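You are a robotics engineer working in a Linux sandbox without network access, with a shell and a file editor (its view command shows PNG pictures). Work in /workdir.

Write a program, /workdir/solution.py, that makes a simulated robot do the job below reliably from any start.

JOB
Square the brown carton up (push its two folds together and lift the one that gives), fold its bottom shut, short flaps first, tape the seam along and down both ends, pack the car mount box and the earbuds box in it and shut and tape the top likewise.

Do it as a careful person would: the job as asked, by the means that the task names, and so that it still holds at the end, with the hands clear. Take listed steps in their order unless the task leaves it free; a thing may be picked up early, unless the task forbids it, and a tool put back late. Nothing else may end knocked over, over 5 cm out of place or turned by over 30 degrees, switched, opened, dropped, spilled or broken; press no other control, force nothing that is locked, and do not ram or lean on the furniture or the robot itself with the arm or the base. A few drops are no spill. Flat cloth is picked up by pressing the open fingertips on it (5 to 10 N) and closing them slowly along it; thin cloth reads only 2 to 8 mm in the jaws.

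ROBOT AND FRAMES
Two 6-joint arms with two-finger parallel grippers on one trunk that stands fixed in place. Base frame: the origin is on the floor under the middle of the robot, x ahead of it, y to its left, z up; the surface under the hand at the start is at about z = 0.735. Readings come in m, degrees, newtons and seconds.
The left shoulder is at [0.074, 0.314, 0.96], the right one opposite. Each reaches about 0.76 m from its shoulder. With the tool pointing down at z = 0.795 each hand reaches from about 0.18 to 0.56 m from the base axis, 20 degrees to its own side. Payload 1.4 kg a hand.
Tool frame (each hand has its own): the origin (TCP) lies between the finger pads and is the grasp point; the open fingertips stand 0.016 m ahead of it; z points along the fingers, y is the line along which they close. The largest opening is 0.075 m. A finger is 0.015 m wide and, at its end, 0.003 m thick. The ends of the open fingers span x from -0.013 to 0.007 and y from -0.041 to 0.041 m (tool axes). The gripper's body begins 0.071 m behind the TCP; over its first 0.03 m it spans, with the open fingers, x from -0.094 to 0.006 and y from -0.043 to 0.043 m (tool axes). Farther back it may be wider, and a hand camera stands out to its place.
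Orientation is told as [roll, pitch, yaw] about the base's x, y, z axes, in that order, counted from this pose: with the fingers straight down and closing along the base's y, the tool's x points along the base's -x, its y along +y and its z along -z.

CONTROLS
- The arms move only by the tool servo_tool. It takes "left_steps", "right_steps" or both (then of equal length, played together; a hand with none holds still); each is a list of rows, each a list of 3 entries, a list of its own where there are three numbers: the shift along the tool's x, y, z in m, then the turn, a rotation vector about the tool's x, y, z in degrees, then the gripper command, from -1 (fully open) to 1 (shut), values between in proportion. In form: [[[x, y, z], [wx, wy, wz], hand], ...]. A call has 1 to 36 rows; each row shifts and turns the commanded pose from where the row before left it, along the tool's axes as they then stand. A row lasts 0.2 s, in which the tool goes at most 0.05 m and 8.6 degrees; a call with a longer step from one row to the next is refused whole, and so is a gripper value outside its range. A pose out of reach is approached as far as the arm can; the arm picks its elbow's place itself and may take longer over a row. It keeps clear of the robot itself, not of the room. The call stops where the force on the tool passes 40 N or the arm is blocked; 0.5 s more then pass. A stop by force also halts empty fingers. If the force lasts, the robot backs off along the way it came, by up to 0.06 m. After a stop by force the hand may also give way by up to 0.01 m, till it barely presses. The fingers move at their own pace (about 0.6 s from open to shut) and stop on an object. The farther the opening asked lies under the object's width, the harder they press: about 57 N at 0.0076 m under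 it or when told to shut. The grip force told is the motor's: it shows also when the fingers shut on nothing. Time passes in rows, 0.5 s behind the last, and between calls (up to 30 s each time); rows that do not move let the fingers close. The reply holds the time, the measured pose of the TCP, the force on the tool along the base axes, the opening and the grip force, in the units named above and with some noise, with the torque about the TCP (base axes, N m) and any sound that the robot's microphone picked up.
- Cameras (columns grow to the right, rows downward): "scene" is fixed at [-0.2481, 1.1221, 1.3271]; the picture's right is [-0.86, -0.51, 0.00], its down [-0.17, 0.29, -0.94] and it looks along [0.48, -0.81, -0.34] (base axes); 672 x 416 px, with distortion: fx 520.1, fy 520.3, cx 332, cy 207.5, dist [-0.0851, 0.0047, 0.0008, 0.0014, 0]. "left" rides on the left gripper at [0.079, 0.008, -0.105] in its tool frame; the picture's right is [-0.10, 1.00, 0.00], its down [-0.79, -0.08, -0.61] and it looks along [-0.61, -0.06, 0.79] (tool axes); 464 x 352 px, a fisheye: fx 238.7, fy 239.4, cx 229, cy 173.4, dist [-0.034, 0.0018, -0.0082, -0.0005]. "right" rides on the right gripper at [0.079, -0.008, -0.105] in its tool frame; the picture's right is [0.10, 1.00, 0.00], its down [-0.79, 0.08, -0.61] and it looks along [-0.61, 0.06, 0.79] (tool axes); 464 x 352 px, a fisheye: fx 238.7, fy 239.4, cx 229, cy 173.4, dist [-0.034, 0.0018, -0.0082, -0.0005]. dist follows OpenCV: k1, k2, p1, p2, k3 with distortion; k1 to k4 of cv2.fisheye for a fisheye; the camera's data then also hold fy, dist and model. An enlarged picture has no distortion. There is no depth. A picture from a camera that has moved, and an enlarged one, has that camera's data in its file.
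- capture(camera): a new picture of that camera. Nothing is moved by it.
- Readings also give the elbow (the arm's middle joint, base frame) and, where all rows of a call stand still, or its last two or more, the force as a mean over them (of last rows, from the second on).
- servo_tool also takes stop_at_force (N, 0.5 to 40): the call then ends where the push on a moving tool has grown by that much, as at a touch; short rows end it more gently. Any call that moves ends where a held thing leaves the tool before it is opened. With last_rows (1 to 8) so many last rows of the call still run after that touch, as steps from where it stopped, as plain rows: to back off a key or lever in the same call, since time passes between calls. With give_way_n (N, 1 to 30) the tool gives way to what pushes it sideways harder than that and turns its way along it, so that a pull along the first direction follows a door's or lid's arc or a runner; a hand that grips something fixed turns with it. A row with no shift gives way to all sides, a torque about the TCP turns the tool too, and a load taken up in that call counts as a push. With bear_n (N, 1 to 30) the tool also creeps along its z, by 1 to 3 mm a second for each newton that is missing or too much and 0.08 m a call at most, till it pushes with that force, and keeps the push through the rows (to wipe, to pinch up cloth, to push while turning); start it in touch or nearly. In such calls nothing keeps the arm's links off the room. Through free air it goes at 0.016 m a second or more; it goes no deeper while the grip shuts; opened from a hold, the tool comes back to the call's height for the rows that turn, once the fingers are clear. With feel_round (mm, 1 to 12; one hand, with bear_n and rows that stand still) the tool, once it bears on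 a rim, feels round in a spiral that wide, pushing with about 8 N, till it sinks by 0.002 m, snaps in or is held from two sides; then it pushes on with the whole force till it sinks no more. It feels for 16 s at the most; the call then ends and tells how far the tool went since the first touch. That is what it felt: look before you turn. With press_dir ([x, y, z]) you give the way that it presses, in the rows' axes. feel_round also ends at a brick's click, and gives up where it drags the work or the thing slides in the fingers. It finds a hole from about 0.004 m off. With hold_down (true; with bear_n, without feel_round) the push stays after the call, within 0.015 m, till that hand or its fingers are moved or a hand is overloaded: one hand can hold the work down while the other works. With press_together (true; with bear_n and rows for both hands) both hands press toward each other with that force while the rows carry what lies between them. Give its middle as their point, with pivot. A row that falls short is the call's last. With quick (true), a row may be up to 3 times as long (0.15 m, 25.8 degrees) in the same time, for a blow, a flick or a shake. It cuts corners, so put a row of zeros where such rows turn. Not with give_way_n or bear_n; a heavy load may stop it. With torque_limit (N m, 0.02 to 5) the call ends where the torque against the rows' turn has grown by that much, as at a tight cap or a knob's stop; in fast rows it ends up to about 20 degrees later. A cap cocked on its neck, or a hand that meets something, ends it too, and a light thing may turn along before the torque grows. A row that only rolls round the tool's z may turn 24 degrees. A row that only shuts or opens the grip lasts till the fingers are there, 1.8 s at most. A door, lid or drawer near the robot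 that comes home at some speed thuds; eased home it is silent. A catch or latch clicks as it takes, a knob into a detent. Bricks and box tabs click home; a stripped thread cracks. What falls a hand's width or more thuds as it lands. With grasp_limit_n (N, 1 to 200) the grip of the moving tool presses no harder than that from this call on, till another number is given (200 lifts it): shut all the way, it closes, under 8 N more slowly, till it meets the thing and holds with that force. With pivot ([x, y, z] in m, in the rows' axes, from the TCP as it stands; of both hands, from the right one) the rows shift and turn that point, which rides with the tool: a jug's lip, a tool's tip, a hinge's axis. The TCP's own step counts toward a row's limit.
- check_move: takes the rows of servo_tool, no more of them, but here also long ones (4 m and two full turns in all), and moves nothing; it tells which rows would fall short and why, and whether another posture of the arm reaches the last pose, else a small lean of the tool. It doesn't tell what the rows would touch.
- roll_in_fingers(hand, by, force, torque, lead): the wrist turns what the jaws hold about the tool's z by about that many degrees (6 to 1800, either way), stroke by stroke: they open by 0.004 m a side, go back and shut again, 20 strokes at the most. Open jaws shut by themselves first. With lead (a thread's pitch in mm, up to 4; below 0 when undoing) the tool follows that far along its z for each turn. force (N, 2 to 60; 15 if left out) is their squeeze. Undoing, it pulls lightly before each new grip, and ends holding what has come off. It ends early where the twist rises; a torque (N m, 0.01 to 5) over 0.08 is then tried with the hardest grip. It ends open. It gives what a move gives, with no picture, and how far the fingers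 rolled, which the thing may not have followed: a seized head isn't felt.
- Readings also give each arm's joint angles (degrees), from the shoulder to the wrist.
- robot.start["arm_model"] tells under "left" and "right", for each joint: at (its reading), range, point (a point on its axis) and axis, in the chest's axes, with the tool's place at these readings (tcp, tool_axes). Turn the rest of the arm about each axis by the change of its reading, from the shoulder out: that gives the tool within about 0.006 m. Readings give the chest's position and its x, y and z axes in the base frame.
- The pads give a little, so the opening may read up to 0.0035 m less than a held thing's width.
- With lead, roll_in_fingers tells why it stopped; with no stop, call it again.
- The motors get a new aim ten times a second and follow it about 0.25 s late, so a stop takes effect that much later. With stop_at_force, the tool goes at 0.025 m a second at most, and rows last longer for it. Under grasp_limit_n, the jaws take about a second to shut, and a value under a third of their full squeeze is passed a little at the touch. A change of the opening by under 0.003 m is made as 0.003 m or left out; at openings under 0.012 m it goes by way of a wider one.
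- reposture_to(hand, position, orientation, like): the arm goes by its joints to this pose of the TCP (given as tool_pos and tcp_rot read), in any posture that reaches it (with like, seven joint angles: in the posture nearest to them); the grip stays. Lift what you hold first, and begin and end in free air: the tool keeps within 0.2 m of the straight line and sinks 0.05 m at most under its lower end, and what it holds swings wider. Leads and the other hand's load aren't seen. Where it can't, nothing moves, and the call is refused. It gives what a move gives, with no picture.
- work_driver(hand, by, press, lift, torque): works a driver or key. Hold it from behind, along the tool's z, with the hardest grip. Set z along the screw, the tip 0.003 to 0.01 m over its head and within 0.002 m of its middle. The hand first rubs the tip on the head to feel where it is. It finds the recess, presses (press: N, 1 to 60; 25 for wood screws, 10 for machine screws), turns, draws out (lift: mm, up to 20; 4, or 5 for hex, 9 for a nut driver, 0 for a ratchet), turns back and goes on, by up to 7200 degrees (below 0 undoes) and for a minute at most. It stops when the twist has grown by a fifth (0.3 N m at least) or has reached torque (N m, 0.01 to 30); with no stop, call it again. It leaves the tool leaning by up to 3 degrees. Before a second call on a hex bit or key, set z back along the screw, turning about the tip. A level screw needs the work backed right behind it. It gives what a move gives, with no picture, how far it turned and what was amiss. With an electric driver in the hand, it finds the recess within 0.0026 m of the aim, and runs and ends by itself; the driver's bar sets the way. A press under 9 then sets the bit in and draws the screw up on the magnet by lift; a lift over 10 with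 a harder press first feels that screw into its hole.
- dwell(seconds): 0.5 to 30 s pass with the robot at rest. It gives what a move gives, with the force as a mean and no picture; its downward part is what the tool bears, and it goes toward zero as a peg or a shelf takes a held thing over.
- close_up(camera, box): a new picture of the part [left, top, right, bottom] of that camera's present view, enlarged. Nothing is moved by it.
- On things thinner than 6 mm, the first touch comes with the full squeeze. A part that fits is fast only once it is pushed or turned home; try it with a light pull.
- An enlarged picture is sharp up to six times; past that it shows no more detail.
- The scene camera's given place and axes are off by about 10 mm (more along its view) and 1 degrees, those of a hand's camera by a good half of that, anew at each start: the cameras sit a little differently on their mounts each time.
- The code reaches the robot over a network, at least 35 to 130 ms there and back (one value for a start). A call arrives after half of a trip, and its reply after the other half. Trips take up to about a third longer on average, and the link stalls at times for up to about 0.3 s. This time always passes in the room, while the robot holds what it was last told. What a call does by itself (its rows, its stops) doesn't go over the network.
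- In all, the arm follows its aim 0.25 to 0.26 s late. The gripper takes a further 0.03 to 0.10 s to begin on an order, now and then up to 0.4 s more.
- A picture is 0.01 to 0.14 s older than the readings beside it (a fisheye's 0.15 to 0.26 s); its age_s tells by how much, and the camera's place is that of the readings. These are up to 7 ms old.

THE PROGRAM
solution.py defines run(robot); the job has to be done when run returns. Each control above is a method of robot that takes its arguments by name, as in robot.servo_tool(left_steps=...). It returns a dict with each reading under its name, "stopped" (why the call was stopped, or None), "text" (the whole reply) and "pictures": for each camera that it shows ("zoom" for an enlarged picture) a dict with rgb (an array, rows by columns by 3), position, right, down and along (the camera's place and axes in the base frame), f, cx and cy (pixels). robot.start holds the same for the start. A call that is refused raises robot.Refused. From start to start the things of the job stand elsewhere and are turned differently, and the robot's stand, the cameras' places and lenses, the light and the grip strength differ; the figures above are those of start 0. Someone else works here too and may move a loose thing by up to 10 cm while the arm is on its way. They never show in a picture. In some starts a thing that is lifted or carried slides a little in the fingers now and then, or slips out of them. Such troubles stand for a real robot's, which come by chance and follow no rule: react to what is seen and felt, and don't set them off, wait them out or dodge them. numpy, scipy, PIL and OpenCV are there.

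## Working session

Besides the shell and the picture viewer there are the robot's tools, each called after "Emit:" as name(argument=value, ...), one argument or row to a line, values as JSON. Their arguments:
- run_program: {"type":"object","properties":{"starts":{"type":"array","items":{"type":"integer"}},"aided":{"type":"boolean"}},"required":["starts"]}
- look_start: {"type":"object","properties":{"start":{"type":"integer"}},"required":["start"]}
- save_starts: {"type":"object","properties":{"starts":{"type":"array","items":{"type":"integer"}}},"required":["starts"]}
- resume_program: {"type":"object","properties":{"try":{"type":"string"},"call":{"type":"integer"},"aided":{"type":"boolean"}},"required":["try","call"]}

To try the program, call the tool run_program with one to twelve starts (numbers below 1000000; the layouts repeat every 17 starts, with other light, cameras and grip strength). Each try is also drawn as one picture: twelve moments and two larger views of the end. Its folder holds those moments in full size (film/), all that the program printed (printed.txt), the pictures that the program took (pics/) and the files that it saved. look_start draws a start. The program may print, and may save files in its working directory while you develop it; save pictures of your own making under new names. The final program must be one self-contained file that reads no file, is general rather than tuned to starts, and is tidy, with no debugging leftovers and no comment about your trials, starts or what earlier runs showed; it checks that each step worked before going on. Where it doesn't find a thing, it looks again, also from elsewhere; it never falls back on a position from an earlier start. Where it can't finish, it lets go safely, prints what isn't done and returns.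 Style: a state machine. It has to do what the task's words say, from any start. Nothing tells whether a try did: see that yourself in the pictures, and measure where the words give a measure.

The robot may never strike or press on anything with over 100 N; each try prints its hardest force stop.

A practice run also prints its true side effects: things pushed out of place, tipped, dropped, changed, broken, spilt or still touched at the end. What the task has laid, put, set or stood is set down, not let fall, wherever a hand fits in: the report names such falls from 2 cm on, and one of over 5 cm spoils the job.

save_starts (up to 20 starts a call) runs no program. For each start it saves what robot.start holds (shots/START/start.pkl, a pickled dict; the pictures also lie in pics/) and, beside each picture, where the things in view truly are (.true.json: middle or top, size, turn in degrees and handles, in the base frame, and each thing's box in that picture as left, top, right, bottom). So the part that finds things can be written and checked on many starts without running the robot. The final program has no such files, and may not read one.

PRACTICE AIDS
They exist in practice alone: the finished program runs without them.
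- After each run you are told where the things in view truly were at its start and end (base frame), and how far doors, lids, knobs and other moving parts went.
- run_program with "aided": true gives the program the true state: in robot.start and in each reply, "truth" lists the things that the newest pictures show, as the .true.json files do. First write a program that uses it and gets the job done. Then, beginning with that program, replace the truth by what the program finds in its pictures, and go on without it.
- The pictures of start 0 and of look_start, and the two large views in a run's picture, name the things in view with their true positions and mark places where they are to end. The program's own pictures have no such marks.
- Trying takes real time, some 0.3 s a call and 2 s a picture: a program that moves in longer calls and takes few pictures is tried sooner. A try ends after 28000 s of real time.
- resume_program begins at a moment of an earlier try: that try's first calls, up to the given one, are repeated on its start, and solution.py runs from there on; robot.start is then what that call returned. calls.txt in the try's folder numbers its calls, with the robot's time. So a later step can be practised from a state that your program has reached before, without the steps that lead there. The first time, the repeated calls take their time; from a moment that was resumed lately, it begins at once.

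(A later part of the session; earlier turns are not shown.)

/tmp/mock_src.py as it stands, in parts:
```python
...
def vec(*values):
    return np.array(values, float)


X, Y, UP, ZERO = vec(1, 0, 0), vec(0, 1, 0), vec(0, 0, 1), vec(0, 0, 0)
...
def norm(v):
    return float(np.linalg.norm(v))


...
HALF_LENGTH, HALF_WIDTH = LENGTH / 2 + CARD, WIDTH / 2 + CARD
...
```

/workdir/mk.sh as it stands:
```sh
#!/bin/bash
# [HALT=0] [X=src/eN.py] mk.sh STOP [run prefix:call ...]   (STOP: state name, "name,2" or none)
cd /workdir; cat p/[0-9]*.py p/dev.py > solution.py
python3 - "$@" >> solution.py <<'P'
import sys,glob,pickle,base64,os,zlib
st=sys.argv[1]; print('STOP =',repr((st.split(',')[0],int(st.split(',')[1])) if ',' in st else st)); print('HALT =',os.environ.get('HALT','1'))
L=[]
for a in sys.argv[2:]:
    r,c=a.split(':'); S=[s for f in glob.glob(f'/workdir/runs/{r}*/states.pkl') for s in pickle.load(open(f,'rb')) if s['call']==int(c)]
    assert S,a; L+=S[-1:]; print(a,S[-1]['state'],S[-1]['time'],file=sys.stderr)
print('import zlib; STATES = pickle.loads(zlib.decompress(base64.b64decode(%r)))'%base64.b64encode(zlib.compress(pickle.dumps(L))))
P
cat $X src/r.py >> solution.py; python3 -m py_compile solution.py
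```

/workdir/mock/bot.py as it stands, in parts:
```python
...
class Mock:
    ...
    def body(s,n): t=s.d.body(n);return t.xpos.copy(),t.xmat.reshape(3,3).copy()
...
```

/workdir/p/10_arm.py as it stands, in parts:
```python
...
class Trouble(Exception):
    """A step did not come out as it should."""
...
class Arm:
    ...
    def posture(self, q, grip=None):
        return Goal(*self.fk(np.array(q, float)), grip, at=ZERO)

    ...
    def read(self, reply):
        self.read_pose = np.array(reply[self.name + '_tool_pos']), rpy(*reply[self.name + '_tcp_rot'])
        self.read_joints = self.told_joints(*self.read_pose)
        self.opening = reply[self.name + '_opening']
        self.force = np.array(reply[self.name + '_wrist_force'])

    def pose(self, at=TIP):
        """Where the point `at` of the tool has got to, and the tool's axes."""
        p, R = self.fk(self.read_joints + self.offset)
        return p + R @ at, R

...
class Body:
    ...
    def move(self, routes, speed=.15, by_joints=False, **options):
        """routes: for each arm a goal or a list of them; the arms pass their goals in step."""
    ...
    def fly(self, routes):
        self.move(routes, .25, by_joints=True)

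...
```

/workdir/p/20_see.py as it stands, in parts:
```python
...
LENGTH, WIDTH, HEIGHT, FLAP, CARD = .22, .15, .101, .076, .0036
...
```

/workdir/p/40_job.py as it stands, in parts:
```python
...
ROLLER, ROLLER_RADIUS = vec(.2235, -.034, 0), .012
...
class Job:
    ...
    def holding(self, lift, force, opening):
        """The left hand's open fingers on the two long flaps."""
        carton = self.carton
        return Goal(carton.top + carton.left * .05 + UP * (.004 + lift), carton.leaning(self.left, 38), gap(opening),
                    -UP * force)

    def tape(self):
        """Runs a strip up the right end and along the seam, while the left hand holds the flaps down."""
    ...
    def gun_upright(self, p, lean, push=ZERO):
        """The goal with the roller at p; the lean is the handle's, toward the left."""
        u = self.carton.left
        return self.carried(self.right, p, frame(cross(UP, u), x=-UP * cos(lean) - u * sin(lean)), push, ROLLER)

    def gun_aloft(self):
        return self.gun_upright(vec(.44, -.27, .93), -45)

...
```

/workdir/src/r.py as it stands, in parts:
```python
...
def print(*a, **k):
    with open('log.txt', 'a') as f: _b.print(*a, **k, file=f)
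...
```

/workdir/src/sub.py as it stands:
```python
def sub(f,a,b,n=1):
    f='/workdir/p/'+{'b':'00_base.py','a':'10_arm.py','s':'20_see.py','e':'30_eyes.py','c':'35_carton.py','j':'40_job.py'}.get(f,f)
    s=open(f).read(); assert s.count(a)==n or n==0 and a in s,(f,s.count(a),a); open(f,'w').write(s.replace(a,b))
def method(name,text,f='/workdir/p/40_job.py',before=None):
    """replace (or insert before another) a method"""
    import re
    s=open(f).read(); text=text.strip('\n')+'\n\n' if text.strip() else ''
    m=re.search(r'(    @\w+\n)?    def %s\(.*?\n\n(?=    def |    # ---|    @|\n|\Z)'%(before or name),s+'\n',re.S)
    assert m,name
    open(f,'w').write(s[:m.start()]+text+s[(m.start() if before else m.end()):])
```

```bash
cd /workdir; cat > /tmp/ed.py <<'E'
exec(open('/workdir/src/sub.py').read())
method('run_strip','''
    def run_strip(self):
        left, right = self.arms
        carton, r = self.carton, ROLLER_RADIUS
        corner = carton.top + UP * CARD / 2 - carton.left * HALF_LENGTH
        axes, fix = np.stack([carton.left, UP, carton.away], 1), np.zeros(3)

        def roll(along, up, lean, press=(0, 0), pull=(0, 0), speed=.06):
            """One move of the roller, counted from the corner; `pull` unwinds the tape. What it is off
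            by, where it does not press, is taken out in the next. Gives where it has got to."""
            aim, free = vec(along, up, 0), vec(*press, 0) == 0
            goal = self.gun_upright(corner + axes @ (aim + fix * free), lean, axes[:, :2] @ np.add(press, pull))
            self.body.move({right: goal}, speed)
            reached = (right.pose(goal.at)[0] - corner) @ axes
            fix[:] = np.clip(fix + .6 * (aim - reached), -.025, .025) * free
            if norm(aim - reached) > .035:
                raise Trouble('the roller has left its way')
            return reached

        self.body.fly({right: self.gun_aloft()})
        roll(-.05, -.045, -42, speed=.15)
        roll(-.025, -.048, -42)
        self.body.sounds = ''
        roll(-r, -.048, -42, (4.5, 0))
        for up in (-.03, -.012, .001):
            roll(-r, up, -42, (4.5, 0), (0, 2))
        if not any(roll(-.005, r + .003, -36, pull=(1.5, 2))[1] > r - .002 for _ in range(4)):
            raise Trouble('the roller does not get over the edge')
        fix[1] = min(fix[1], .005)
        if not any(roll(.012, r + .002, -26, pull=(2.5, .5))[0] > .005 for _ in range(4)):
            raise Trouble('the roller does not get over the edge')
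        roll(.02, r, -20, (0, -3), (2, 0))
        for along in (.04, .068, .095):
            roll(along, r, -15, (0, -6), (2, 0))
        self.body.move({left: [self.holding(0, 0, .045), self.holding(.06, 0, .045)]}, .1)
        self.body.fly({left: left.posture((-20, 5, 100, 70, 90, 0))})
        for along in (.13, .17, .2, .218):
            roll(along, r, -15, (0, -6.5), (2, 0))
        if 'rip' not in self.body.sounds:
            print('No tape was heard to unroll.')
        roll(.222, r, -20, (0, -1), (1, 0))
        for along, up, lean in ((.245, r, -28), (.285, .005, -47), (.31, -.015, -50)):
            if 'snap' not in self.body.sounds:
                roll(along, up, lean, pull=(1, 0))
        self.body.move({right: [self.gun_upright(corner + axes @ (along, .07, 0), -35) for along in (.27, 0)]}, .2)
        self.body.move({right: self.gun_aloft()}, .2)
''')
E
python3 /tmp/ed.py; ./mk.sh turn_over 064_start3:155
```

```text
064_start3:155 tape 285.2
```

Emit:
resume_program(
  try="064_start3",
  call=155,
  aided=true,
)

```text
start 3: the program ran to its end; ended at 340 s after 36 calls; force stops 0; side effects: tape gun is still touched; picture: runs/065_start3/film.png
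truly, at the start (base frame, m): brown carton middle [0.328, -0.148, 0.743], turned -90.0 degrees; car mount box middle [0.257, 0.044, 0.765], turned -131.0 degrees; brown carton inside top [0.284, -0.148, 0.819], turned -90.0 degrees; earbuds box middle [0.46, 0.151, 0.757], turned 121.0 degrees; brown carton back wall middle [0.329, -0.298, 0.752], turned to 178.0 degrees (shut 90.0, open 0.0); packing board middle [0.378, -0.223, 0.738], turned -90.0 degrees; brown carton back bottom flap middle [0.24, -0.298, 0.752], turned to 0.0 degrees (shut 90.0, open 0.0); brown carton back top flap middle [0.417, -0.297, 0.752], turned to 0.0 degrees (shut 90.0, open 0.0); brown carton left wall middle [0.328, -0.113, 0.749], turned to 2.0 degrees (shut 90.0, open 0.0); brown carton front bottom flap middle [0.24, -0.148, 0.743], turned to 0.0 degrees (shut 90.0, open 0.0); brown carton front top flap middle [0.417, -0.148, 0.743], turned to 0.0 degrees (shut 90.0, open 0.0); brown carton left bottom flap middle [0.243, -0.113, 0.749], turned to 0.0 degrees (shut 90.0, open 0.0); brown carton left top flap middle [0.413, -0.112, 0.749], turned to 0.0 degrees (shut 90.0, open 0.0); short pink lead middle [0.419, 0.588, 0.737]; narrow pink plug middle [0.502, 0.569, 0.739], turned -90.0 degrees; short blue lead middle [0.419, 0.673, 0.737]
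truly, at the end (base frame, m): brown carton middle [0.364, -0.059, 0.867], turned -88.0 degrees; car mount box middle [0.243, 0.14, 0.765], turned -30.0 degrees; brown carton inside top [0.44, -0.057, 0.912], turned -88.0 degrees; earbuds box middle [0.462, 0.219, 0.757], turned 86.0 degrees; red tape gun middle [0.442, -0.025, 1.006], turned 89.0 degrees; brown carton back bottom flap middle [0.479, -0.062, 0.918], turned to 90.3 degrees (shut 90.0, open 0.0); brown carton front bottom flap middle [0.402, -0.058, 0.918], turned to 90.3 degrees (shut 90.0, open 0.0); brown carton left bottom flap middle [0.437, 0.013, 0.914], turned to 90.9 degrees (shut 90.0, open 0.0); brown carton right bottom flap middle [0.444, -0.134, 0.913], turned to 91.4 degrees (shut 90.0, open 0.0); brown carton back wall middle [0.517, -0.061, 0.867], turned to 92.5 degrees (shut 90.0, open 0.0); brown carton left wall middle [0.438, 0.051, 0.867], turned to 87.5 degrees (shut 90.0, open 0.0); brown carton right wall middle [0.444, -0.172, 0.867], turned to 87.5 degrees (shut 90.0, open 0.0); brown carton back top flap middle [0.517, -0.061, 0.779], turned to 1.3 degrees (shut 90.0, open 0.0); brown carton front top flap middle [0.364, -0.059, 0.779], turned to 1.1 degrees (shut 90.0, open 0.0); brown carton left top flap middle [0.438, 0.051, 0.783], turned to -0.0 degrees (shut 90.0, open 0.0); brown carton right top flap middle [0.443, -0.172, 0.783], turned to 0.0 degrees (shut 90.0, open 0.0)
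truly, parts that move: brown carton back wall turns from 90 (shut) to 0 (open) degrees: 178 at the start, 92.1 to 178 on the way, 92.5 at the end; brown carton back bottom flap turns from 90 (shut) to 0 (open) degrees: 0 at the start, -1.4 to 90.4 on the way, 90.3 at the end; brown carton back top flap turns from 90 (shut) to 0 (open) degrees: 0 at the start, 0 to 6 on the way, 1.3 at the end; brown carton left wall turns from 90 (shut) to 0 (open) degrees: 2 at the start, 2 to 87.9 on the way, 87.5 at the end; brown carton front bottom flap turns from 90 (shut) to 0 (open) degrees: 0 at the start, -1.4 to 90.4 on the way, 90.3 at the end; brown carton front top flap turns from 90 (shut) to 0 (open) degrees: 0 at the start, -1.3 to 4.3 on the way, 1.1 at the end; brown carton left bottom flap turns from 90 (shut) to 0 (open) degrees: 0 at the start, 0 to 91.1 on the way, 90.9 at the end; brown carton left top flap turns from 90 (shut) to 0 (open) degrees: 0 at the start, 0 to 0 on the way, -0 at the end
```

```bash
cd /workdir; cat runs/065_start3/log.txt; cat runs/065_start3/trace.txt | cut -c1-170 | grep -v "find_carton\|rest:\|pick:\|put:\|let_go\|shift"
```

```text
== tape t=285 call 155
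  see #159 q=0.86 (0.435 -0.059 yaw -88 sh 92 UP (90, 97, 90, 97)) 0.6s TRUE [ 0.44  -0.06   0.867] yaw -89 top [ 0.  0. -1.] wall 88 {'kb': 90, 'kt': 1, 'fb': 90, 'ft': 2, 'lb': 91, 'rb': 92}
  spot #162 tape gun [ 0.388 -0.442 55.004] ([0.385, -0.448, 0.77], 55.0)
  spot #164 tape gun [ 0.388 -0.44  55.318] ([0.385, -0.448, 0.77], 55.0)
HEARD 315.4 rip
HEARD 316.5 rip
HEARD 317.6 rip
HEARD 318.6 rip
HEARD 322.9 rip
HEARD 324.1 rip
HEARD 325.3 rip
HEARD 332.1 rip
HEARD 333.5 rip
HEARD 334.8 rip
HEARD 335.8 rip
TROUBLE t=340 call 191 the roller has left its way
#156 t=287 tape:1302 l n=4 p [0.436 0.014 1.012] rpy [ -0. -38. -88.] err [ 0. -1. -2.] rot [-0.  0. -0.] F [-8.  3. -4.] o 0.070 L2/0
#157 t=289 tape:1303 l n=10 p [ 0.432 -0.007  0.917] rpy [ -1. -36. -87.] err [-4.  3. -5.] rot [2. 1. 1.] F [ 0. -0. 21.] o 0.044 L86/15
#169 t=308 tape:1308 r n=4 p [ 0.39  -0.438  0.871] rpy [   1.   25. -124.] err [2. 2. 1.] rot [ 0. -1.  0.] F [ 2. -2. -6.] o 0.022 L29/5
#170 t=312 run_strip:1343 r n=16 p [ 0.442 -0.268  0.928] rpy [ 67. -40. -54.] err [ 2.  2. -2.] rot [-0. -0.  0.] F [ 3. -3. -6.] o 0.022 L23/4
#171 t=313 roll:1336 r n=3 p [ 0.443 -0.22   0.874] rpy [ 65. -42. -53.] err [ 1.  3. -1.] rot [0. 0. 0.] F [ 3. -3. -4.] o 0.022 L25/4
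#172 t=314 roll:1336 r n=2 p [ 0.44  -0.198  0.872] rpy [ 65. -42. -53.] err [ 0.  1. -0.] rot [0. 0. 0.] F [ 3. -3. -2.] o 0.022 L25/5
#173 t=315 roll:1336 r n=2 p [ 0.437 -0.183  0.873] rpy [ 65. -41. -53.] err [-3.  1.  1.] rot [1. 1. 0.] F [-0. -7. -3.] o 0.022 L40/9
#174 t=316 roll:1336 r n=2 p [ 0.448 -0.183  0.898] rpy [ 67. -43. -54.] err [6. 1. 8.] rot [ 0. -1.  0.] F [-1. -7. -7.] o 0.022 L47/10
#175 t=318 roll:1336 r n=2 p [ 0.444 -0.184  0.91 ] rpy [ 66. -43. -54.] err [7. 1. 7.] rot [ 0. -1.  0.] F [ 4. -5. -6.] o 0.022 L47/10
#176 t=319 roll:1336 r n=2 p [ 0.432 -0.171  0.935] rpy [ 69. -41. -53.] err [-3. 14. 20.] rot [ 3. -1.  2.] F [ 2. -3. -4.] o 0.022 L35/7
#177 t=320 roll:1336 r n=2 p [ 0.438 -0.162  0.94 ] rpy [ 64. -46. -51.] err [-1. 16. 20.] rot [ 3. -1.  2.] F [ 3. -0. -5.] o 0.022 L32/5
#178 t=321 roll:1336 r n=2 p [ 0.436 -0.143  0.935] rpy [ 56. -53. -43.] err [-4. 27. 19.] rot [ 4. -1.  3.] F [-2. -1. -7.] o 0.022 L32/5
#179 t=322 roll:1336 r n=2 p [ 0.431 -0.153  0.933] rpy [ 44. -56. -35.] err [-11.  19.   2.] rot [3. 1. 2.] F [-4. -1. -6.] o 0.022 L14/3
#180 t=323 roll:1336 r n=2 p [ 0.437 -0.134  0.932] rpy [ 36. -59. -28.] err [-9. 18.  0.] rot [2. 1. 2.] F [-4. -2. -2.] o 0.022 L12/3
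#181 t=324 roll:1336 r n=3 p [ 0.437 -0.107  0.933] rpy [ 36. -59. -28.] err [-8. 16.  1.] rot [2. 1. 1.] F [-2. -2.  1.] o 0.022 L10/3
#182 t=325 roll:1336 r n=3 p [ 0.437 -0.08   0.933] rpy [ 36. -60. -28.] err [-7. 15.  1.] rot [2. 1. 1.] F [-3. -3. -1.] o 0.022 L10/3
#183 t=327 run_strip:1358 l n=5 p [ 0.434 -0.013  0.986] rpy [  0. -38. -88.] err [ 1. -4.  4.] rot [-0. -0. -0.] F [-6.  3. -3.] o 0.045 L3/0
#184 t=331 run_strip:1359 l n=15 p [0.318 0.393 0.973] rpy [ 0. -5. 20.] err [-0. -0. -1.] rot [ 0.  0. -0.] F [ 1.  0. -0.] o 0.045 L5/1
#185 t=332 roll:1336 r n=4 p [ 0.435 -0.043  0.933] rpy [ 36. -59. -29.] err [-7. 15.  1.] rot [3. 1. 2.] F [-2. -2.  2.] o 0.022 L17/5
#186 t=334 roll:1336 r n=4 p [ 0.435 -0.002  0.933] rpy [ 37. -60. -29.] err [-6. 17.  2.] rot [3. 0. 2.] F [-2. -2. -2.] o 0.022 L18/5
#187 t=335 roll:1336 r n=3 p [0.432 0.027 0.934] rpy [ 36. -59. -28.] err [-7. 16.  2.] rot [3. 1. 2.] F [-2. -4. -1.] o 0.022 L18/5
#188 t=336 roll:1336 r n=2 p [0.431 0.046 0.934] rpy [ 37. -59. -29.] err [-7. 17.  2.] rot [3. 1. 2.] F [-1. -3. -1.] o 0.022 L18/5
#189 t=337 roll:1336 r n=2 p [0.437 0.045 0.938] rpy [ 45. -57. -36.] err [-1. 13.  6.] rot [ 3. -0.  1.] F [-1.  2. -4.] o 0.022 L34/6
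#190 t=338 roll:1336 r n=3 p [0.43  0.07  0.941] rpy [ 54. -52. -44.] err [-4. 12.  9.] rot [ 2. -0.  1.] F [ 2.  2. -3.] o 0.022 L47/9
#191 t=340 roll:1336 r n=4 p [0.438 0.114 0.96 ] rpy [ 76. -36. -59.] err [ 5. 15. 41.] rot [ 4. -4.  1.] F [-1. -0.  2.] o 0.022 L18/4
```

```bash
cd /workdir; grep -il "snap" runs/0[34]*/printed.txt; for r in 033 041 042 043; do echo == $r; cat runs/${r}_start0/printed.txt 2>/dev/null| cut -c1-200 | tail -22; done
```

```text
runs/033_start0/printed.txt
runs/037_start0/printed.txt
runs/043_start0/printed.txt
== 033
    (array([0.422, 0.125, 0.952]), -46, 91)
    t=270 c [0.438 0.033 0.867] x [-0.05 -1.   -0.  ] top [-0.  0. -1.] wall 88 kb=90 fb=90 ft=2 lb=98
0.077, -0.282, 1.2238]
right joints allow a turn about the tool's z of: [70.0, -160.0]
chest position: [-0.0001, -0.0002, 0.9601]
chest axes: [[1.0, 0.0, 0.0], [0.0, 1.0, 0.0001], [0.0, -0.0001, 1.0]]
SOUND heard snap
drag t=272.0 r p=[0.4393, -0.024, 1.0465] r=[86.2, -45.2, -88.2] F=[-1.2, -4.3, 4.1] o=0.0218 d=[-0.5 -6.5  8.9] q=[49, 4, 0, 131, -41, 140, 48] 
    (array([0.428, 0.142, 0.957]), -48, 91)
    t=272 c [0.439 0.033 0.867] x [-0.05 -1.   -0.  ] top [-0.  0. -1.] wall 88 kb=90 fb=90 lb=98
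, -0.271, 1.2232]
right joints allow a turn about the tool's z of: [70.0, -160.0]
chest position: [-0.0001, -0.0002, 0.9601]
chest axes: [[1.0, 0.0, 0.0], [0.0, 1.0, 0.0], [0.0, 0.0, 1.0]]
heard: snap
lift t=277.5 r p=[0.4469, 0.011, 1.1262] r=[76.3, -66.2, -80.2] F=[-1.0, -3.6, -5.5] o=0.0218 d=[ -2.7   2.5 -43.6] q=[53, 7, 0, 103, -10, 146, 31] 
    (array([0.425, 0.13 , 0.979]), -26, 88)
    t=278 c [0.437 0.033 0.867] x [-0.05 -1.   -0.  ] top [-0.  0. -1.] wall 88 kb=90 fb=90 ft=2 lb=98
: [0.091, -0.2579, 1.2221]
right joints allow a turn about the tool's z of: [80.0, -150.0]
chest position: [0.0, -0.0002, 0.9601]
chest axes: [[1.0, 0.0, -0.0001], [0.0, 1.0, 0.0], [0.0001, 0.0, 1.0]]
== 041
carton t=300 c [ 0.437 -0.11   0.867] x [ 0.04 -1.   -0.  ] top [ 0.  0. -1.] wall 88 {'kb': 90, 'kt': 1, 'fb': 90, 'ft': 1, 'rb': 96}
pre t=305.2 l tip [0.447 0.499 1.052] rpy [  9. -33.  -5.] err [-3. -1.  2.] F [-0.6 -0.3 -1.4] o 0.0748 q [-28.  14.  73.  60.  81. -28.]
post t=306.1 l tip [0.448 0.504 1.05 ] rpy [  0. -39.   1.] err [-2.  4. -0.] F [4.7 3.  2.6] o 0.0748 q [-33.  13.  76.  56.  70. -26.]
pre t=306.1 r tip [ 0.439 -0.449  1.063] rpy [ 57. -74. -61.] err [ 0. -0.  1.] F [-1.4  1.1 -4.5] o 0.0218 q [-36. -18. 137. -18.  57.   8.]
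post t=307.0 r tip [ 0.445 -0.453  1.073] rpy [ 66. -76. -70.] err [ 7. -3. 10.] F [ 0.7  1.3 -2.6] o 0.0218 q [-36. -17. 137. -23.  57.   9.]
   mid [-0.1  1.2  1.   3.2  0.  -1.7] band [0.3 0.5 0.5 0.8 0.8 0.4] model [-0.   1.5  1.2  4.7  0.  -2.8] [-42.  13. 144. -67.  46.  45.]
   mid [-0.1  0.9  0.8  4.1 -0.  -2.1] band [0.3 0.7 0.7 0.8 0.8 0.3] model [-0.   1.5  1.6  5.  -0.  -2.8] [-39.  -6. 137. -42.  49.  45.]
   mid [ 0.   1.4  1.4  5.   0.1 -0.6] band [0.3 0.5 0.7 0.5 0.7 0.4] model [-0.   1.5  2.   7.6 -0.  -1.1] [-16. -26. 126. -10.  72.  20.]
   mid [-0.4  1.   1.6  5.1 -0.6  0.5] band [0.3 0.5 0.8 0.6 0.5 0.5] model [-0.   1.6  2.1  8.  -0.   0.3] [ 17. -26. 121.  -4. 104.   0.]
   mid [0.  1.  1.2 4.2 0.  1.3] band [0.2 0.6 0.9 0.8 0.3 0.4] model [-0.   1.6  1.9  6.4 -0.   1.1] [ 40. -15. 113.  -8. 128. -10.]
   mid [0.  1.1 1.4 1.5 0.2 1.9] band [0.3 0.8 0.6 0.5 0.5 0.5] model [-0.   1.7  1.5  3.4 -0.   2.7] [ 59.  11.  94. -15. 146. -35.]
   mid [-0.   1.3  1.   0.9  0.3  3.2] band [0.2 1.2 0.9 0.9 0.5 0.6] model [-0.   2.   1.3  1.7  0.   3.7] [ 67.  37.  68. -15. 154. -55.]
   mid [-0.1  1.7  0.5  0.9  0.2  3.1] band [0.2 1.4 0.7 0.2 0.4 0.2] model [-0.   2.1  1.3  1.5 -0.   3.7] [ 69.  48.  59. -17. 156. -55.]
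== 042
corner 317.6 aim [-9.  5.] -39 F 2.5 2 got [ 6. 14. -2.] rot err [-2.  1.  3.] true [ 1. 22.  2.] I [ -9. -19.  -3.] F [-1.8 -3.4  2.7] carton [-0.  0.  0.]
 319.3 aim [ 9. 14.] -20 F 2 0 got [31. 11. -7.] rot err [-2.  2.  3.] true [26. 24.  0.] I [-13. -17.   1.] F [-0.9 -5.6  0.5] carton [-0.  0.  0.]
HEARD 320.6 rip
top 320.6 aim [14. 11.] -10 F 3 -4 got [ 34.   9. -12.] rot err [2. 4. 5.] true [30. 24. -3.] I [-25.   0.   8.] F [-1.8 -0.3  2.5] carton [-0.  0.  0.]
 321.9 aim [40.  9.] 0 F 3 -6 got [44.  5. -5.] rot err [2. 4. 4.] true [42. 23.  4.] I [-28.   0.  11.] F [-1.4  1.9 -1.2] carton [-0.  0.  0.]
HEARD 323.1 rip
 323.1 aim [60.  5.] 0 F 3 -6 got [60.  5.  3.] rot err [1. 3. 4.] true [59. 24. 12.] I [-28.   0.   9.] F [-1.3  3.4 -0.4] carton [-0.  0.  1.]
HEARD 331.9 rip
 331.9 aim [120.   5.] 20 F 3 -5 got [126.   7.  11.] rot err [-1.  4.  5.] true [132.  21.  14.] I [-30.   0.   3.] F [-1.2 -1.4 -1.9] carton [ 0.  0. -1.]
HEARD 333.6 rip
 333.6 aim [180.   7.] 45 F 3 -5 got [182.  10.  12.] rot err [-2.  4.  5.] true [187.  18.   2.] I [-30.   0.  -5.] F [-3.1  1.7 -1. ] carton [ 0.  0. -1.]
HEARD 334.8 rip
 334.8 aim [210.  10.] 58 F 3 -5 got [208.  11.   8.] rot err [-2.  4.  4.] true [212.  15.  -7.] I [-29.   0.  -9.] F [-3.7  0.9 -1. ] carton [ 0.  0. -1.]
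far 335.8 aim [222.   9.] 62 F 2 -3 got [211.  12.  -1.] rot err [-1.  3.  3.] true [214.  15. -16.] I [-23.  -2.  -9.] F [-0.9 -1.   0.7] carton [ 0.  0. -2.]
far 336.9 aim [228.   9.] 62 F 2 -3 got [219.  12.  -2.] rot err [-1.  2.  2.] true [222.  14. -18.] I [-17.  -2.  -8.] F [-5.3 -0.8 -2.1] carton [ 0.  0. -2.]
far 337.9 aim [234.   9.] 62 F 2 -3 got [228.  12.  -3.] rot err [-1.  2.  1.] true [231.  15. -20.] I [-14.  -2.  -6.] F [-6.7 -0.2 -2.1] carton [ 0.  0. -2.]
far 338.9 aim [240.   9.] 62 F 2 -3 got [248.  -4.  -2.] rot err [-0.  2.  4.] true [252.  -1. -17.] I [-19.   8.  -5.] F [-3.4 -2.6 -1.1] carton [ 0.  0. -2.]
down 340.5 aim [248. -12.] 66 F -1 -3 got [248. -30. -12.] rot err [ 1. -1.  2.] true [252. -30. -29.] I [ 0. 11.  2.] F [-5.2 -2.7 -2.3] carton [ 0.  0. -2.]
down 341.3 aim [248. -23.] 66 F -1 -3 got [247. -29.  -5.] rot err [ 1. -1.  1.] true [252. -30. -25.] I [ 0. 15.  5.] F [-0.3 -3.8 -0.3] carton [ 0.  0. -2.]
down 342.1 aim [247. -34.] 66 F -1 -3 got [246. -36.  -1.] rot err [ 0. -2.  2.] true [252. -36. -22.] I [ 0. 16.  5.] F [-0.5 -1.5 -1.8] carton [ 0.  0. -2.]
down 343.1 aim [246. -45.] 66 F -1 -3 got [245. -44.   0.] rot err [ 0. -2.  2.] true [250. -44. -21.] I [ 0. 15.  5.] F [ 0.2 -1.8 -0.2] carton [-1.  0. -2.]
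down 344.2 aim [245. -56.] 66 F -1 -3 got [244. -57.   0.] rot err [ 1. -2.  2.] true [250. -57. -19.] I [ 0. 16.  5.] F [ 3.8 -2.9  0.2] carton [-1.  0. -3.]
== 043
carton t=344 c [ 0.446 -0.15   0.867] x [ 0.1 -1.  -0. ] top [ 0.  0. -1.] wall 88 {'kb': 90, 'kt': 1, 'fb': 90, 'rb': 96}
!! reach left [0.55 0.2  1.  ] [-10. -45. -70.] [ -0.  59.  14. 101.  44. -72.] -25.6
in 349.1 aim [232. -45.] 66 F -1 0 got [227. -24.   3.] rot err [-0. -1.  0.] true [232. -24. -18.] I [3. 3. 3.] F [ 5.5 -6.2  2.2] carton [-18.  -0.  -2.]
in 350.0 aim [226. -30.] 66 F -1 0 got [224. -23.   1.] rot err [-0. -1. -0.] true [229. -23. -20.] I [ 4. -1.  2.] F [ 6.  -4.9  1. ] carton [-22.   0.  -2.]
in 351.1 aim [220. -15.] 66 F -1 0 got [220. -11.  -0.] rot err [-0. -1. -0.] true [226. -11. -21.] I [ 4. -3.  2.] F [ 5.7 -7.7  2.1] carton [-25.   0.  -3.]
in 352.4 aim [214. -30.] 66 F -1 0 got [214. -32.  -1.] rot err [-0. -1. -1.] true [220. -32. -23.] I [ 4. -2.  3.] F [ 1.1 -1.   0.1] carton [-32.  -0.  -4.]
in 353.4 aim [208. -45.] 66 F -1 0 got [205. -45.   0.] rot err [ 0. -1. -1.] true [210. -44. -20.] I [ 6. -2.  3.] F [-0.2 -2.8 -1.2] carton [-41.  -0.  -4.]
HEARD 356.1 snap
off 356.1 aim [270. -30.] 60 F 0 0 got [275. -34.   1.] rot err [ 0. -1.  0.] true [278. -33. -15.] I [ 2. -0.  3.] F [-6.8 -4.1 -2.3] carton [-41.  -0.  -4.]
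```

```bash
cd /workdir; grep -v "^right\|^left\|^chest" runs/033_start0/printed.txt | cut -c1-170 | grep -v "^[0-9.,:] \|^0\.0\|^,"| head -60; grep -B6 -A2 snap runs/037_start0/printed.txt | cut -c1-200; grep -n -i "gun\b\|blade\|roll" mock/model.py | head -20
```

```text
s0 t=258 c [0.437 0.033 0.867] x [-0.05 -1.    0.  ] top [-0. -0. -1.] wall 88 kb=90 fb=90 ft=2 lb=98
[ 0.4306 -0.0812  0.9202] (array([0.418, 0.042, 0.976]), -16, 88)
fwd t=262.9 r p=[0.443, 0.0126, 1.1332] r=[74.5, -72.3, -74.7] F=[-1.8, -3.9, -5.5] o=0.0218 d=[ -2.8  -0.  -48.7] q=[54, 6, 0, 103, -12, 143, 23] 
    (array([0.421, 0.113, 0.974]), -19, 89)
    t=263 c [0.437 0.033 0.867] x [-0.05 -1.    0.  ] top [-0. -0. -1.] wall 88 kb=90 fb=90 ft=2 lb=98
time_s: 262.9
lean t=267.4 r p=[0.4378, -0.0395, 1.0502] r=[82.8, -49.0, -84.6] F=[0.8, 2.6, -0.6] o=0.0218 d=[ -5.1   2.3 -42.4] q=[47, 0, 0, 132, -35, 137, 46] 
    (array([0.417, 0.12 , 0.946]), -43, 89)
    t=267 c [0.437 0.033 0.867] x [-0.05 -1.    0.  ] top [-0. -0. -1.] wall 88 kb=90 fb=90 ft=2 lb=98
ow: [0.0732, -0.2859, 1.2239]
down t=270.3 r p=[0.4375, -0.0381, 1.0468] r=[85.7, -46.3, -86.8] F=[-1.1, -0.9, 4.3] o=0.0218 d=[-1.4 -0.5  9.3] q=[47, 1, 0, 134, -41, 137, 47] 
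    (array([0.422, 0.125, 0.952]), -46, 91)
    t=270 c [0.438 0.033 0.867] x [-0.05 -1.   -0.  ] top [-0.  0. -1.] wall 88 kb=90 fb=90 ft=2 lb=98
SOUND heard snap
drag t=272.0 r p=[0.4393, -0.024, 1.0465] r=[86.2, -45.2, -88.2] F=[-1.2, -4.3, 4.1] o=0.0218 d=[-0.5 -6.5  8.9] q=[49, 4, 0, 131, -41, 140, 48] 
    (array([0.428, 0.142, 0.957]), -48, 91)
    t=272 c [0.439 0.033 0.867] x [-0.05 -1.   -0.  ] top [-0.  0. -1.] wall 88 kb=90 fb=90 lb=98
heard: snap
lift t=277.5 r p=[0.4469, 0.011, 1.1262] r=[76.3, -66.2, -80.2] F=[-1.0, -3.6, -5.5] o=0.0218 d=[ -2.7   2.5 -43.6] q=[53, 7, 0, 103, -10, 146, 31] 
    (array([0.425, 0.13 , 0.979]), -26, 88)
    t=278 c [0.437 0.033 0.867] x [-0.05 -1.   -0.  ] top [-0.  0. -1.] wall 88 kb=90 fb=90 ft=2 lb=98
corner 316.7 aim [112.   5.] -39 F 2.5 2 got [132.  11.  -1.] rot err [1. 1. 2.] true [130.  24.   0.] I [-11.  -2.  -3.] F [-0.7 -7.1  0.8] carton [122.   0.   9.]
TEXT 318.3 ['stops so far: 1']
 318.3 aim [128.  11.] -20 F 2 0 got [145.   8.  -4.] rot err [2. 2. 3.] true [146.  24.   1.] I [-21.   0.  -0.] F [-1.6 -6.4 -1.4] carton [122.   0.   9.]
HEARD 319.6 rip
TEXT 319.6 ['stops so far: 1']
top 319.6 aim [133.   8.] -10 F 3 -4 got [155.   5.   2.] rot err [2. 3. 6.] true [159.  24.   9.] I [-30.   0.  -2.] F [-1.4 -1.5 -1.6] carton [122.  -0.   9.]
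HEARD 323.3 snap
TEXT 323.3 ['stops so far: 1']
 323.3 aim [25.  5.] 0 F 3 -6 got [ 28. -56. -47.] rot err [13.  4.  4.] true [ 27. -46. -34.] I [-30.   0.  27.] F [ 0.8 -3.9  1. ] carton [122.  -0.   9.]
41:def gun(pos,yaw):
43:    return f'''<body name="gun" pos="{s(pos)}" quat="{quat(Rz(yaw))}"><freejoint name="gun"/>
45:<geom name="roll" type="cylinder" pos=".1205 .024 0" size=".0525 .024" rgba=".8 .5 .1 1" mass=".16" {c} friction=".5"/>
46:<geom name="roller" type="cylinder" pos=".2235 -.034 0" size=".012 .026" rgba=".1 .1 .1 1" mass=".02" {c} friction=".1" priority="1"/>
47:<geom name="blade" type="box" pos=".208 -.014 0" euler="0 0 47" size=".0063 .0006 .025" rgba=".9 .9 .9 1" mass=".005" {c}/>
67:{arm('left')}{arm('right')}{carton((*lay['carton'][:2],.743),lay['carton'][2],P)}{gun((*lay['gun'][:2],.77),lay['gun'][2])}
102:                for a,b in zip(Q,np.roll(Q,-1,0)):
114:    e=(ids!=np.roll(ids,1,0))|(ids!=np.roll(ids,1,1));img[e]//=2
```

```bash
cd /workdir; cat > /tmp/ed.py <<'E'
exec(open('/workdir/src/sub.py').read())
method('run_strip','''
    def run_strip(self):
        left, right = self.arms
        carton, r = self.carton, ROLLER_RADIUS
        corner = carton.top + UP * CARD / 2 - carton.left * HALF_LENGTH
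        axes, fix = np.stack([carton.left, UP, carton.away], 1), vec(0, 0, 0)

        def roll(along, up, lean, press=(0, 0), speed=.06, slack=.03):
            """One move of the roller, counted from the corner. What it is off by, where it does not
            press, is taken out in the next. Gives where it has got to."""
            aim, free = vec(along, up, 0), vec(*press, 0) == 0
            goal = self.gun_upright(corner + axes @ (aim + fix * free), lean, axes[:, :2] @ press)
            self.body.move({right: goal}, speed)
            reached = (right.pose(goal.at)[0] - corner) @ axes
            fix[:] = np.clip(fix + .6 * (aim - reached), -.025, .025) * free
            if norm(aim - reached) > slack:
                raise Trouble('the roller has left its way')
            return reached

        self.body.fly({right: self.gun_aloft()})
        roll(-.05, -.045, -42, speed=.15)
        roll(-.025, -.048, -42)
        self.body.sounds = ''
        for up in (-.048, -.03, -.012, .002):
            roll(-r, up, -42, (4.5, 0))
        if not any(roll(-.008, r + .004, -38, (1, 0))[1] > r - .002 for _ in range(4)):
            raise Trouble('the roller does not get over the edge')
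        if not any(roll(.008, r + .002, -27)[0] > .004 for _ in range(4)):
            raise Trouble('the roller does not get over the edge')
        roll(.016, r, -20, (0, -3))
        for along in (.04, .068, .095):
            roll(along, r, -15, (0, -6))
        self.body.move({left: [self.holding(0, 0, .045), self.holding(.06, 0, .045)]}, .1)
        self.body.fly({left: left.posture((-20, 5, 100, 70, 90, 0))})
        for along in (.13, .17, .2, .22):
            roll(along, r, -15, (0, -6.5))
        unrolled = 'rip' in self.body.sounds
        roll(.222, r, -20, (0, -1))
        for along, up, lean in ((.25, r, -30), (.275, .016, -38), (.3, .028, -46), (.325, .028, -48), (.345, .01, -52)):
            if unrolled and 'snap' not in self.body.sounds:
                last = roll(along, up, lean, (0, -1), slack=.08)[0]
        self.body.move({right: [self.gun_upright(corner + axes @ (along, .08, 0), -35) for along in (.27, 0)]}, .2)
        self.body.move({right: self.gun_aloft()}, .2)
'''.replace("last = roll(along, up, lean, (0, -1), slack=.08)[0]","roll(along, up, lean, (0, -1), slack=.08)"))
E
python3 /tmp/ed.py; ./mk.sh turn_over 064_start3:155
```

```text
064_start3:155 tape 285.2
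```

Emit:
resume_program(
  try="064_start3",
  call=155,
  aided=true,
)

```text
start 3: the program ran to its end; ended at 480 s after 122 calls; force stops 0; side effects: none; picture: runs/066_start3/film.png
truly, at the start (base frame, m): brown carton middle [0.328, -0.148, 0.743], turned -90.0 degrees; car mount box middle [0.257, 0.044, 0.765], turned -131.0 degrees; brown carton inside top [0.284, -0.148, 0.819], turned -90.0 degrees; earbuds box middle [0.46, 0.151, 0.757], turned 121.0 degrees; brown carton back wall middle [0.329, -0.298, 0.752], turned to 178.0 degrees (shut 90.0, open 0.0); packing board middle [0.378, -0.223, 0.738], turned -90.0 degrees; brown carton back bottom flap middle [0.24, -0.298, 0.752], turned to 0.0 degrees (shut 90.0, open 0.0); brown carton back top flap middle [0.417, -0.297, 0.752], turned to 0.0 degrees (shut 90.0, open 0.0); brown carton left wall middle [0.328, -0.113, 0.749], turned to 2.0 degrees (shut 90.0, open 0.0); brown carton front bottom flap middle [0.24, -0.148, 0.743], turned to 0.0 degrees (shut 90.0, open 0.0); brown carton front top flap middle [0.417, -0.148, 0.743], turned to 0.0 degrees (shut 90.0, open 0.0); brown carton left bottom flap middle [0.243, -0.113, 0.749], turned to 0.0 degrees (shut 90.0, open 0.0); brown carton left top flap middle [0.413, -0.112, 0.749], turned to 0.0 degrees (shut 90.0, open 0.0); short pink lead middle [0.419, 0.588, 0.737]; narrow pink plug middle [0.502, 0.569, 0.739], turned -90.0 degrees; short blue lead middle [0.419, 0.673, 0.737]
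truly, at the end (base frame, m): brown carton middle [0.515, -0.047, 0.867], turned 87.0 degrees; car mount box middle [0.243, 0.14, 0.765], turned -30.0 degrees; brown carton inside top [0.438, -0.043, 0.912], turned 87.0 degrees; earbuds box middle [0.462, 0.219, 0.757], turned 86.0 degrees; brown carton left bottom flap middle [0.436, -0.113, 0.914], turned to 90.4 degrees (shut 90.0, open 0.0); brown carton right bottom flap middle [0.441, 0.034, 0.914], turned to 90.9 degrees (shut 90.0, open 0.0); brown carton back bottom flap middle [0.4, -0.034, 0.918], turned to 90.3 degrees (shut 90.0, open 0.0); brown carton front bottom flap middle [0.477, -0.045, 0.918], turned to 90.3 degrees (shut 90.0, open 0.0); brown carton left wall middle [0.432, -0.151, 0.867], turned to 87.6 degrees (shut 90.0, open 0.0); brown carton right wall middle [0.445, 0.072, 0.867], turned to 87.6 degrees (shut 90.0, open 0.0); brown carton back wall middle [0.362, -0.032, 0.867], turned to 92.4 degrees (shut 90.0, open 0.0); brown carton left top flap middle [0.432, -0.151, 0.783], turned to -0.0 degrees (shut 90.0, open 0.0); brown carton right top flap middle [0.445, 0.072, 0.783], turned to 0.0 degrees (shut 90.0, open 0.0); brown carton back top flap middle [0.362, -0.032, 0.779], turned to -0.3 degrees (shut 90.0, open 0.0); packing board middle [0.379, -0.223, 0.738], turned -90.0 degrees; red tape gun middle [0.426, -0.361, 0.77], turned 55.0 degrees
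truly, parts that move: brown carton back wall turns from 90 (shut) to 0 (open) degrees: 178 at the start, 92.4 to 178 on the way, 92.4 at the end; brown carton back bottom flap turns from 90 (shut) to 0 (open) degrees: 0 at the start, 0 to 90.4 on the way, 90.3 at the end; brown carton back top flap turns from 90 (shut) to 0 (open) degrees: 0 at the start, -1 to 1.7 on the way, -0.3 at the end; brown carton left wall turns from 90 (shut) to 0 (open) degrees: 2 at the start, 2 to 87.6 on the way, 87.6 at the end; brown carton front bottom flap turns from 90 (shut) to 0 (open) degrees: 0 at the start, 0 to 90.4 on the way, 90.3 at the end; brown carton front top flap turns from 90 (shut) to 0 (open) degrees: 0 at the start, 0 to 2.8 on the way, 1.2 at the end; brown carton left bottom flap turns from 90 (shut) to 0 (open) degrees: 0 at the start, 0 to 90.9 on the way, 90.4 at the end; brown carton left top flap turns from 90 (shut) to 0 (open) degrees: 0 at the start, 0 to 0 on the way, -0 at the end
```

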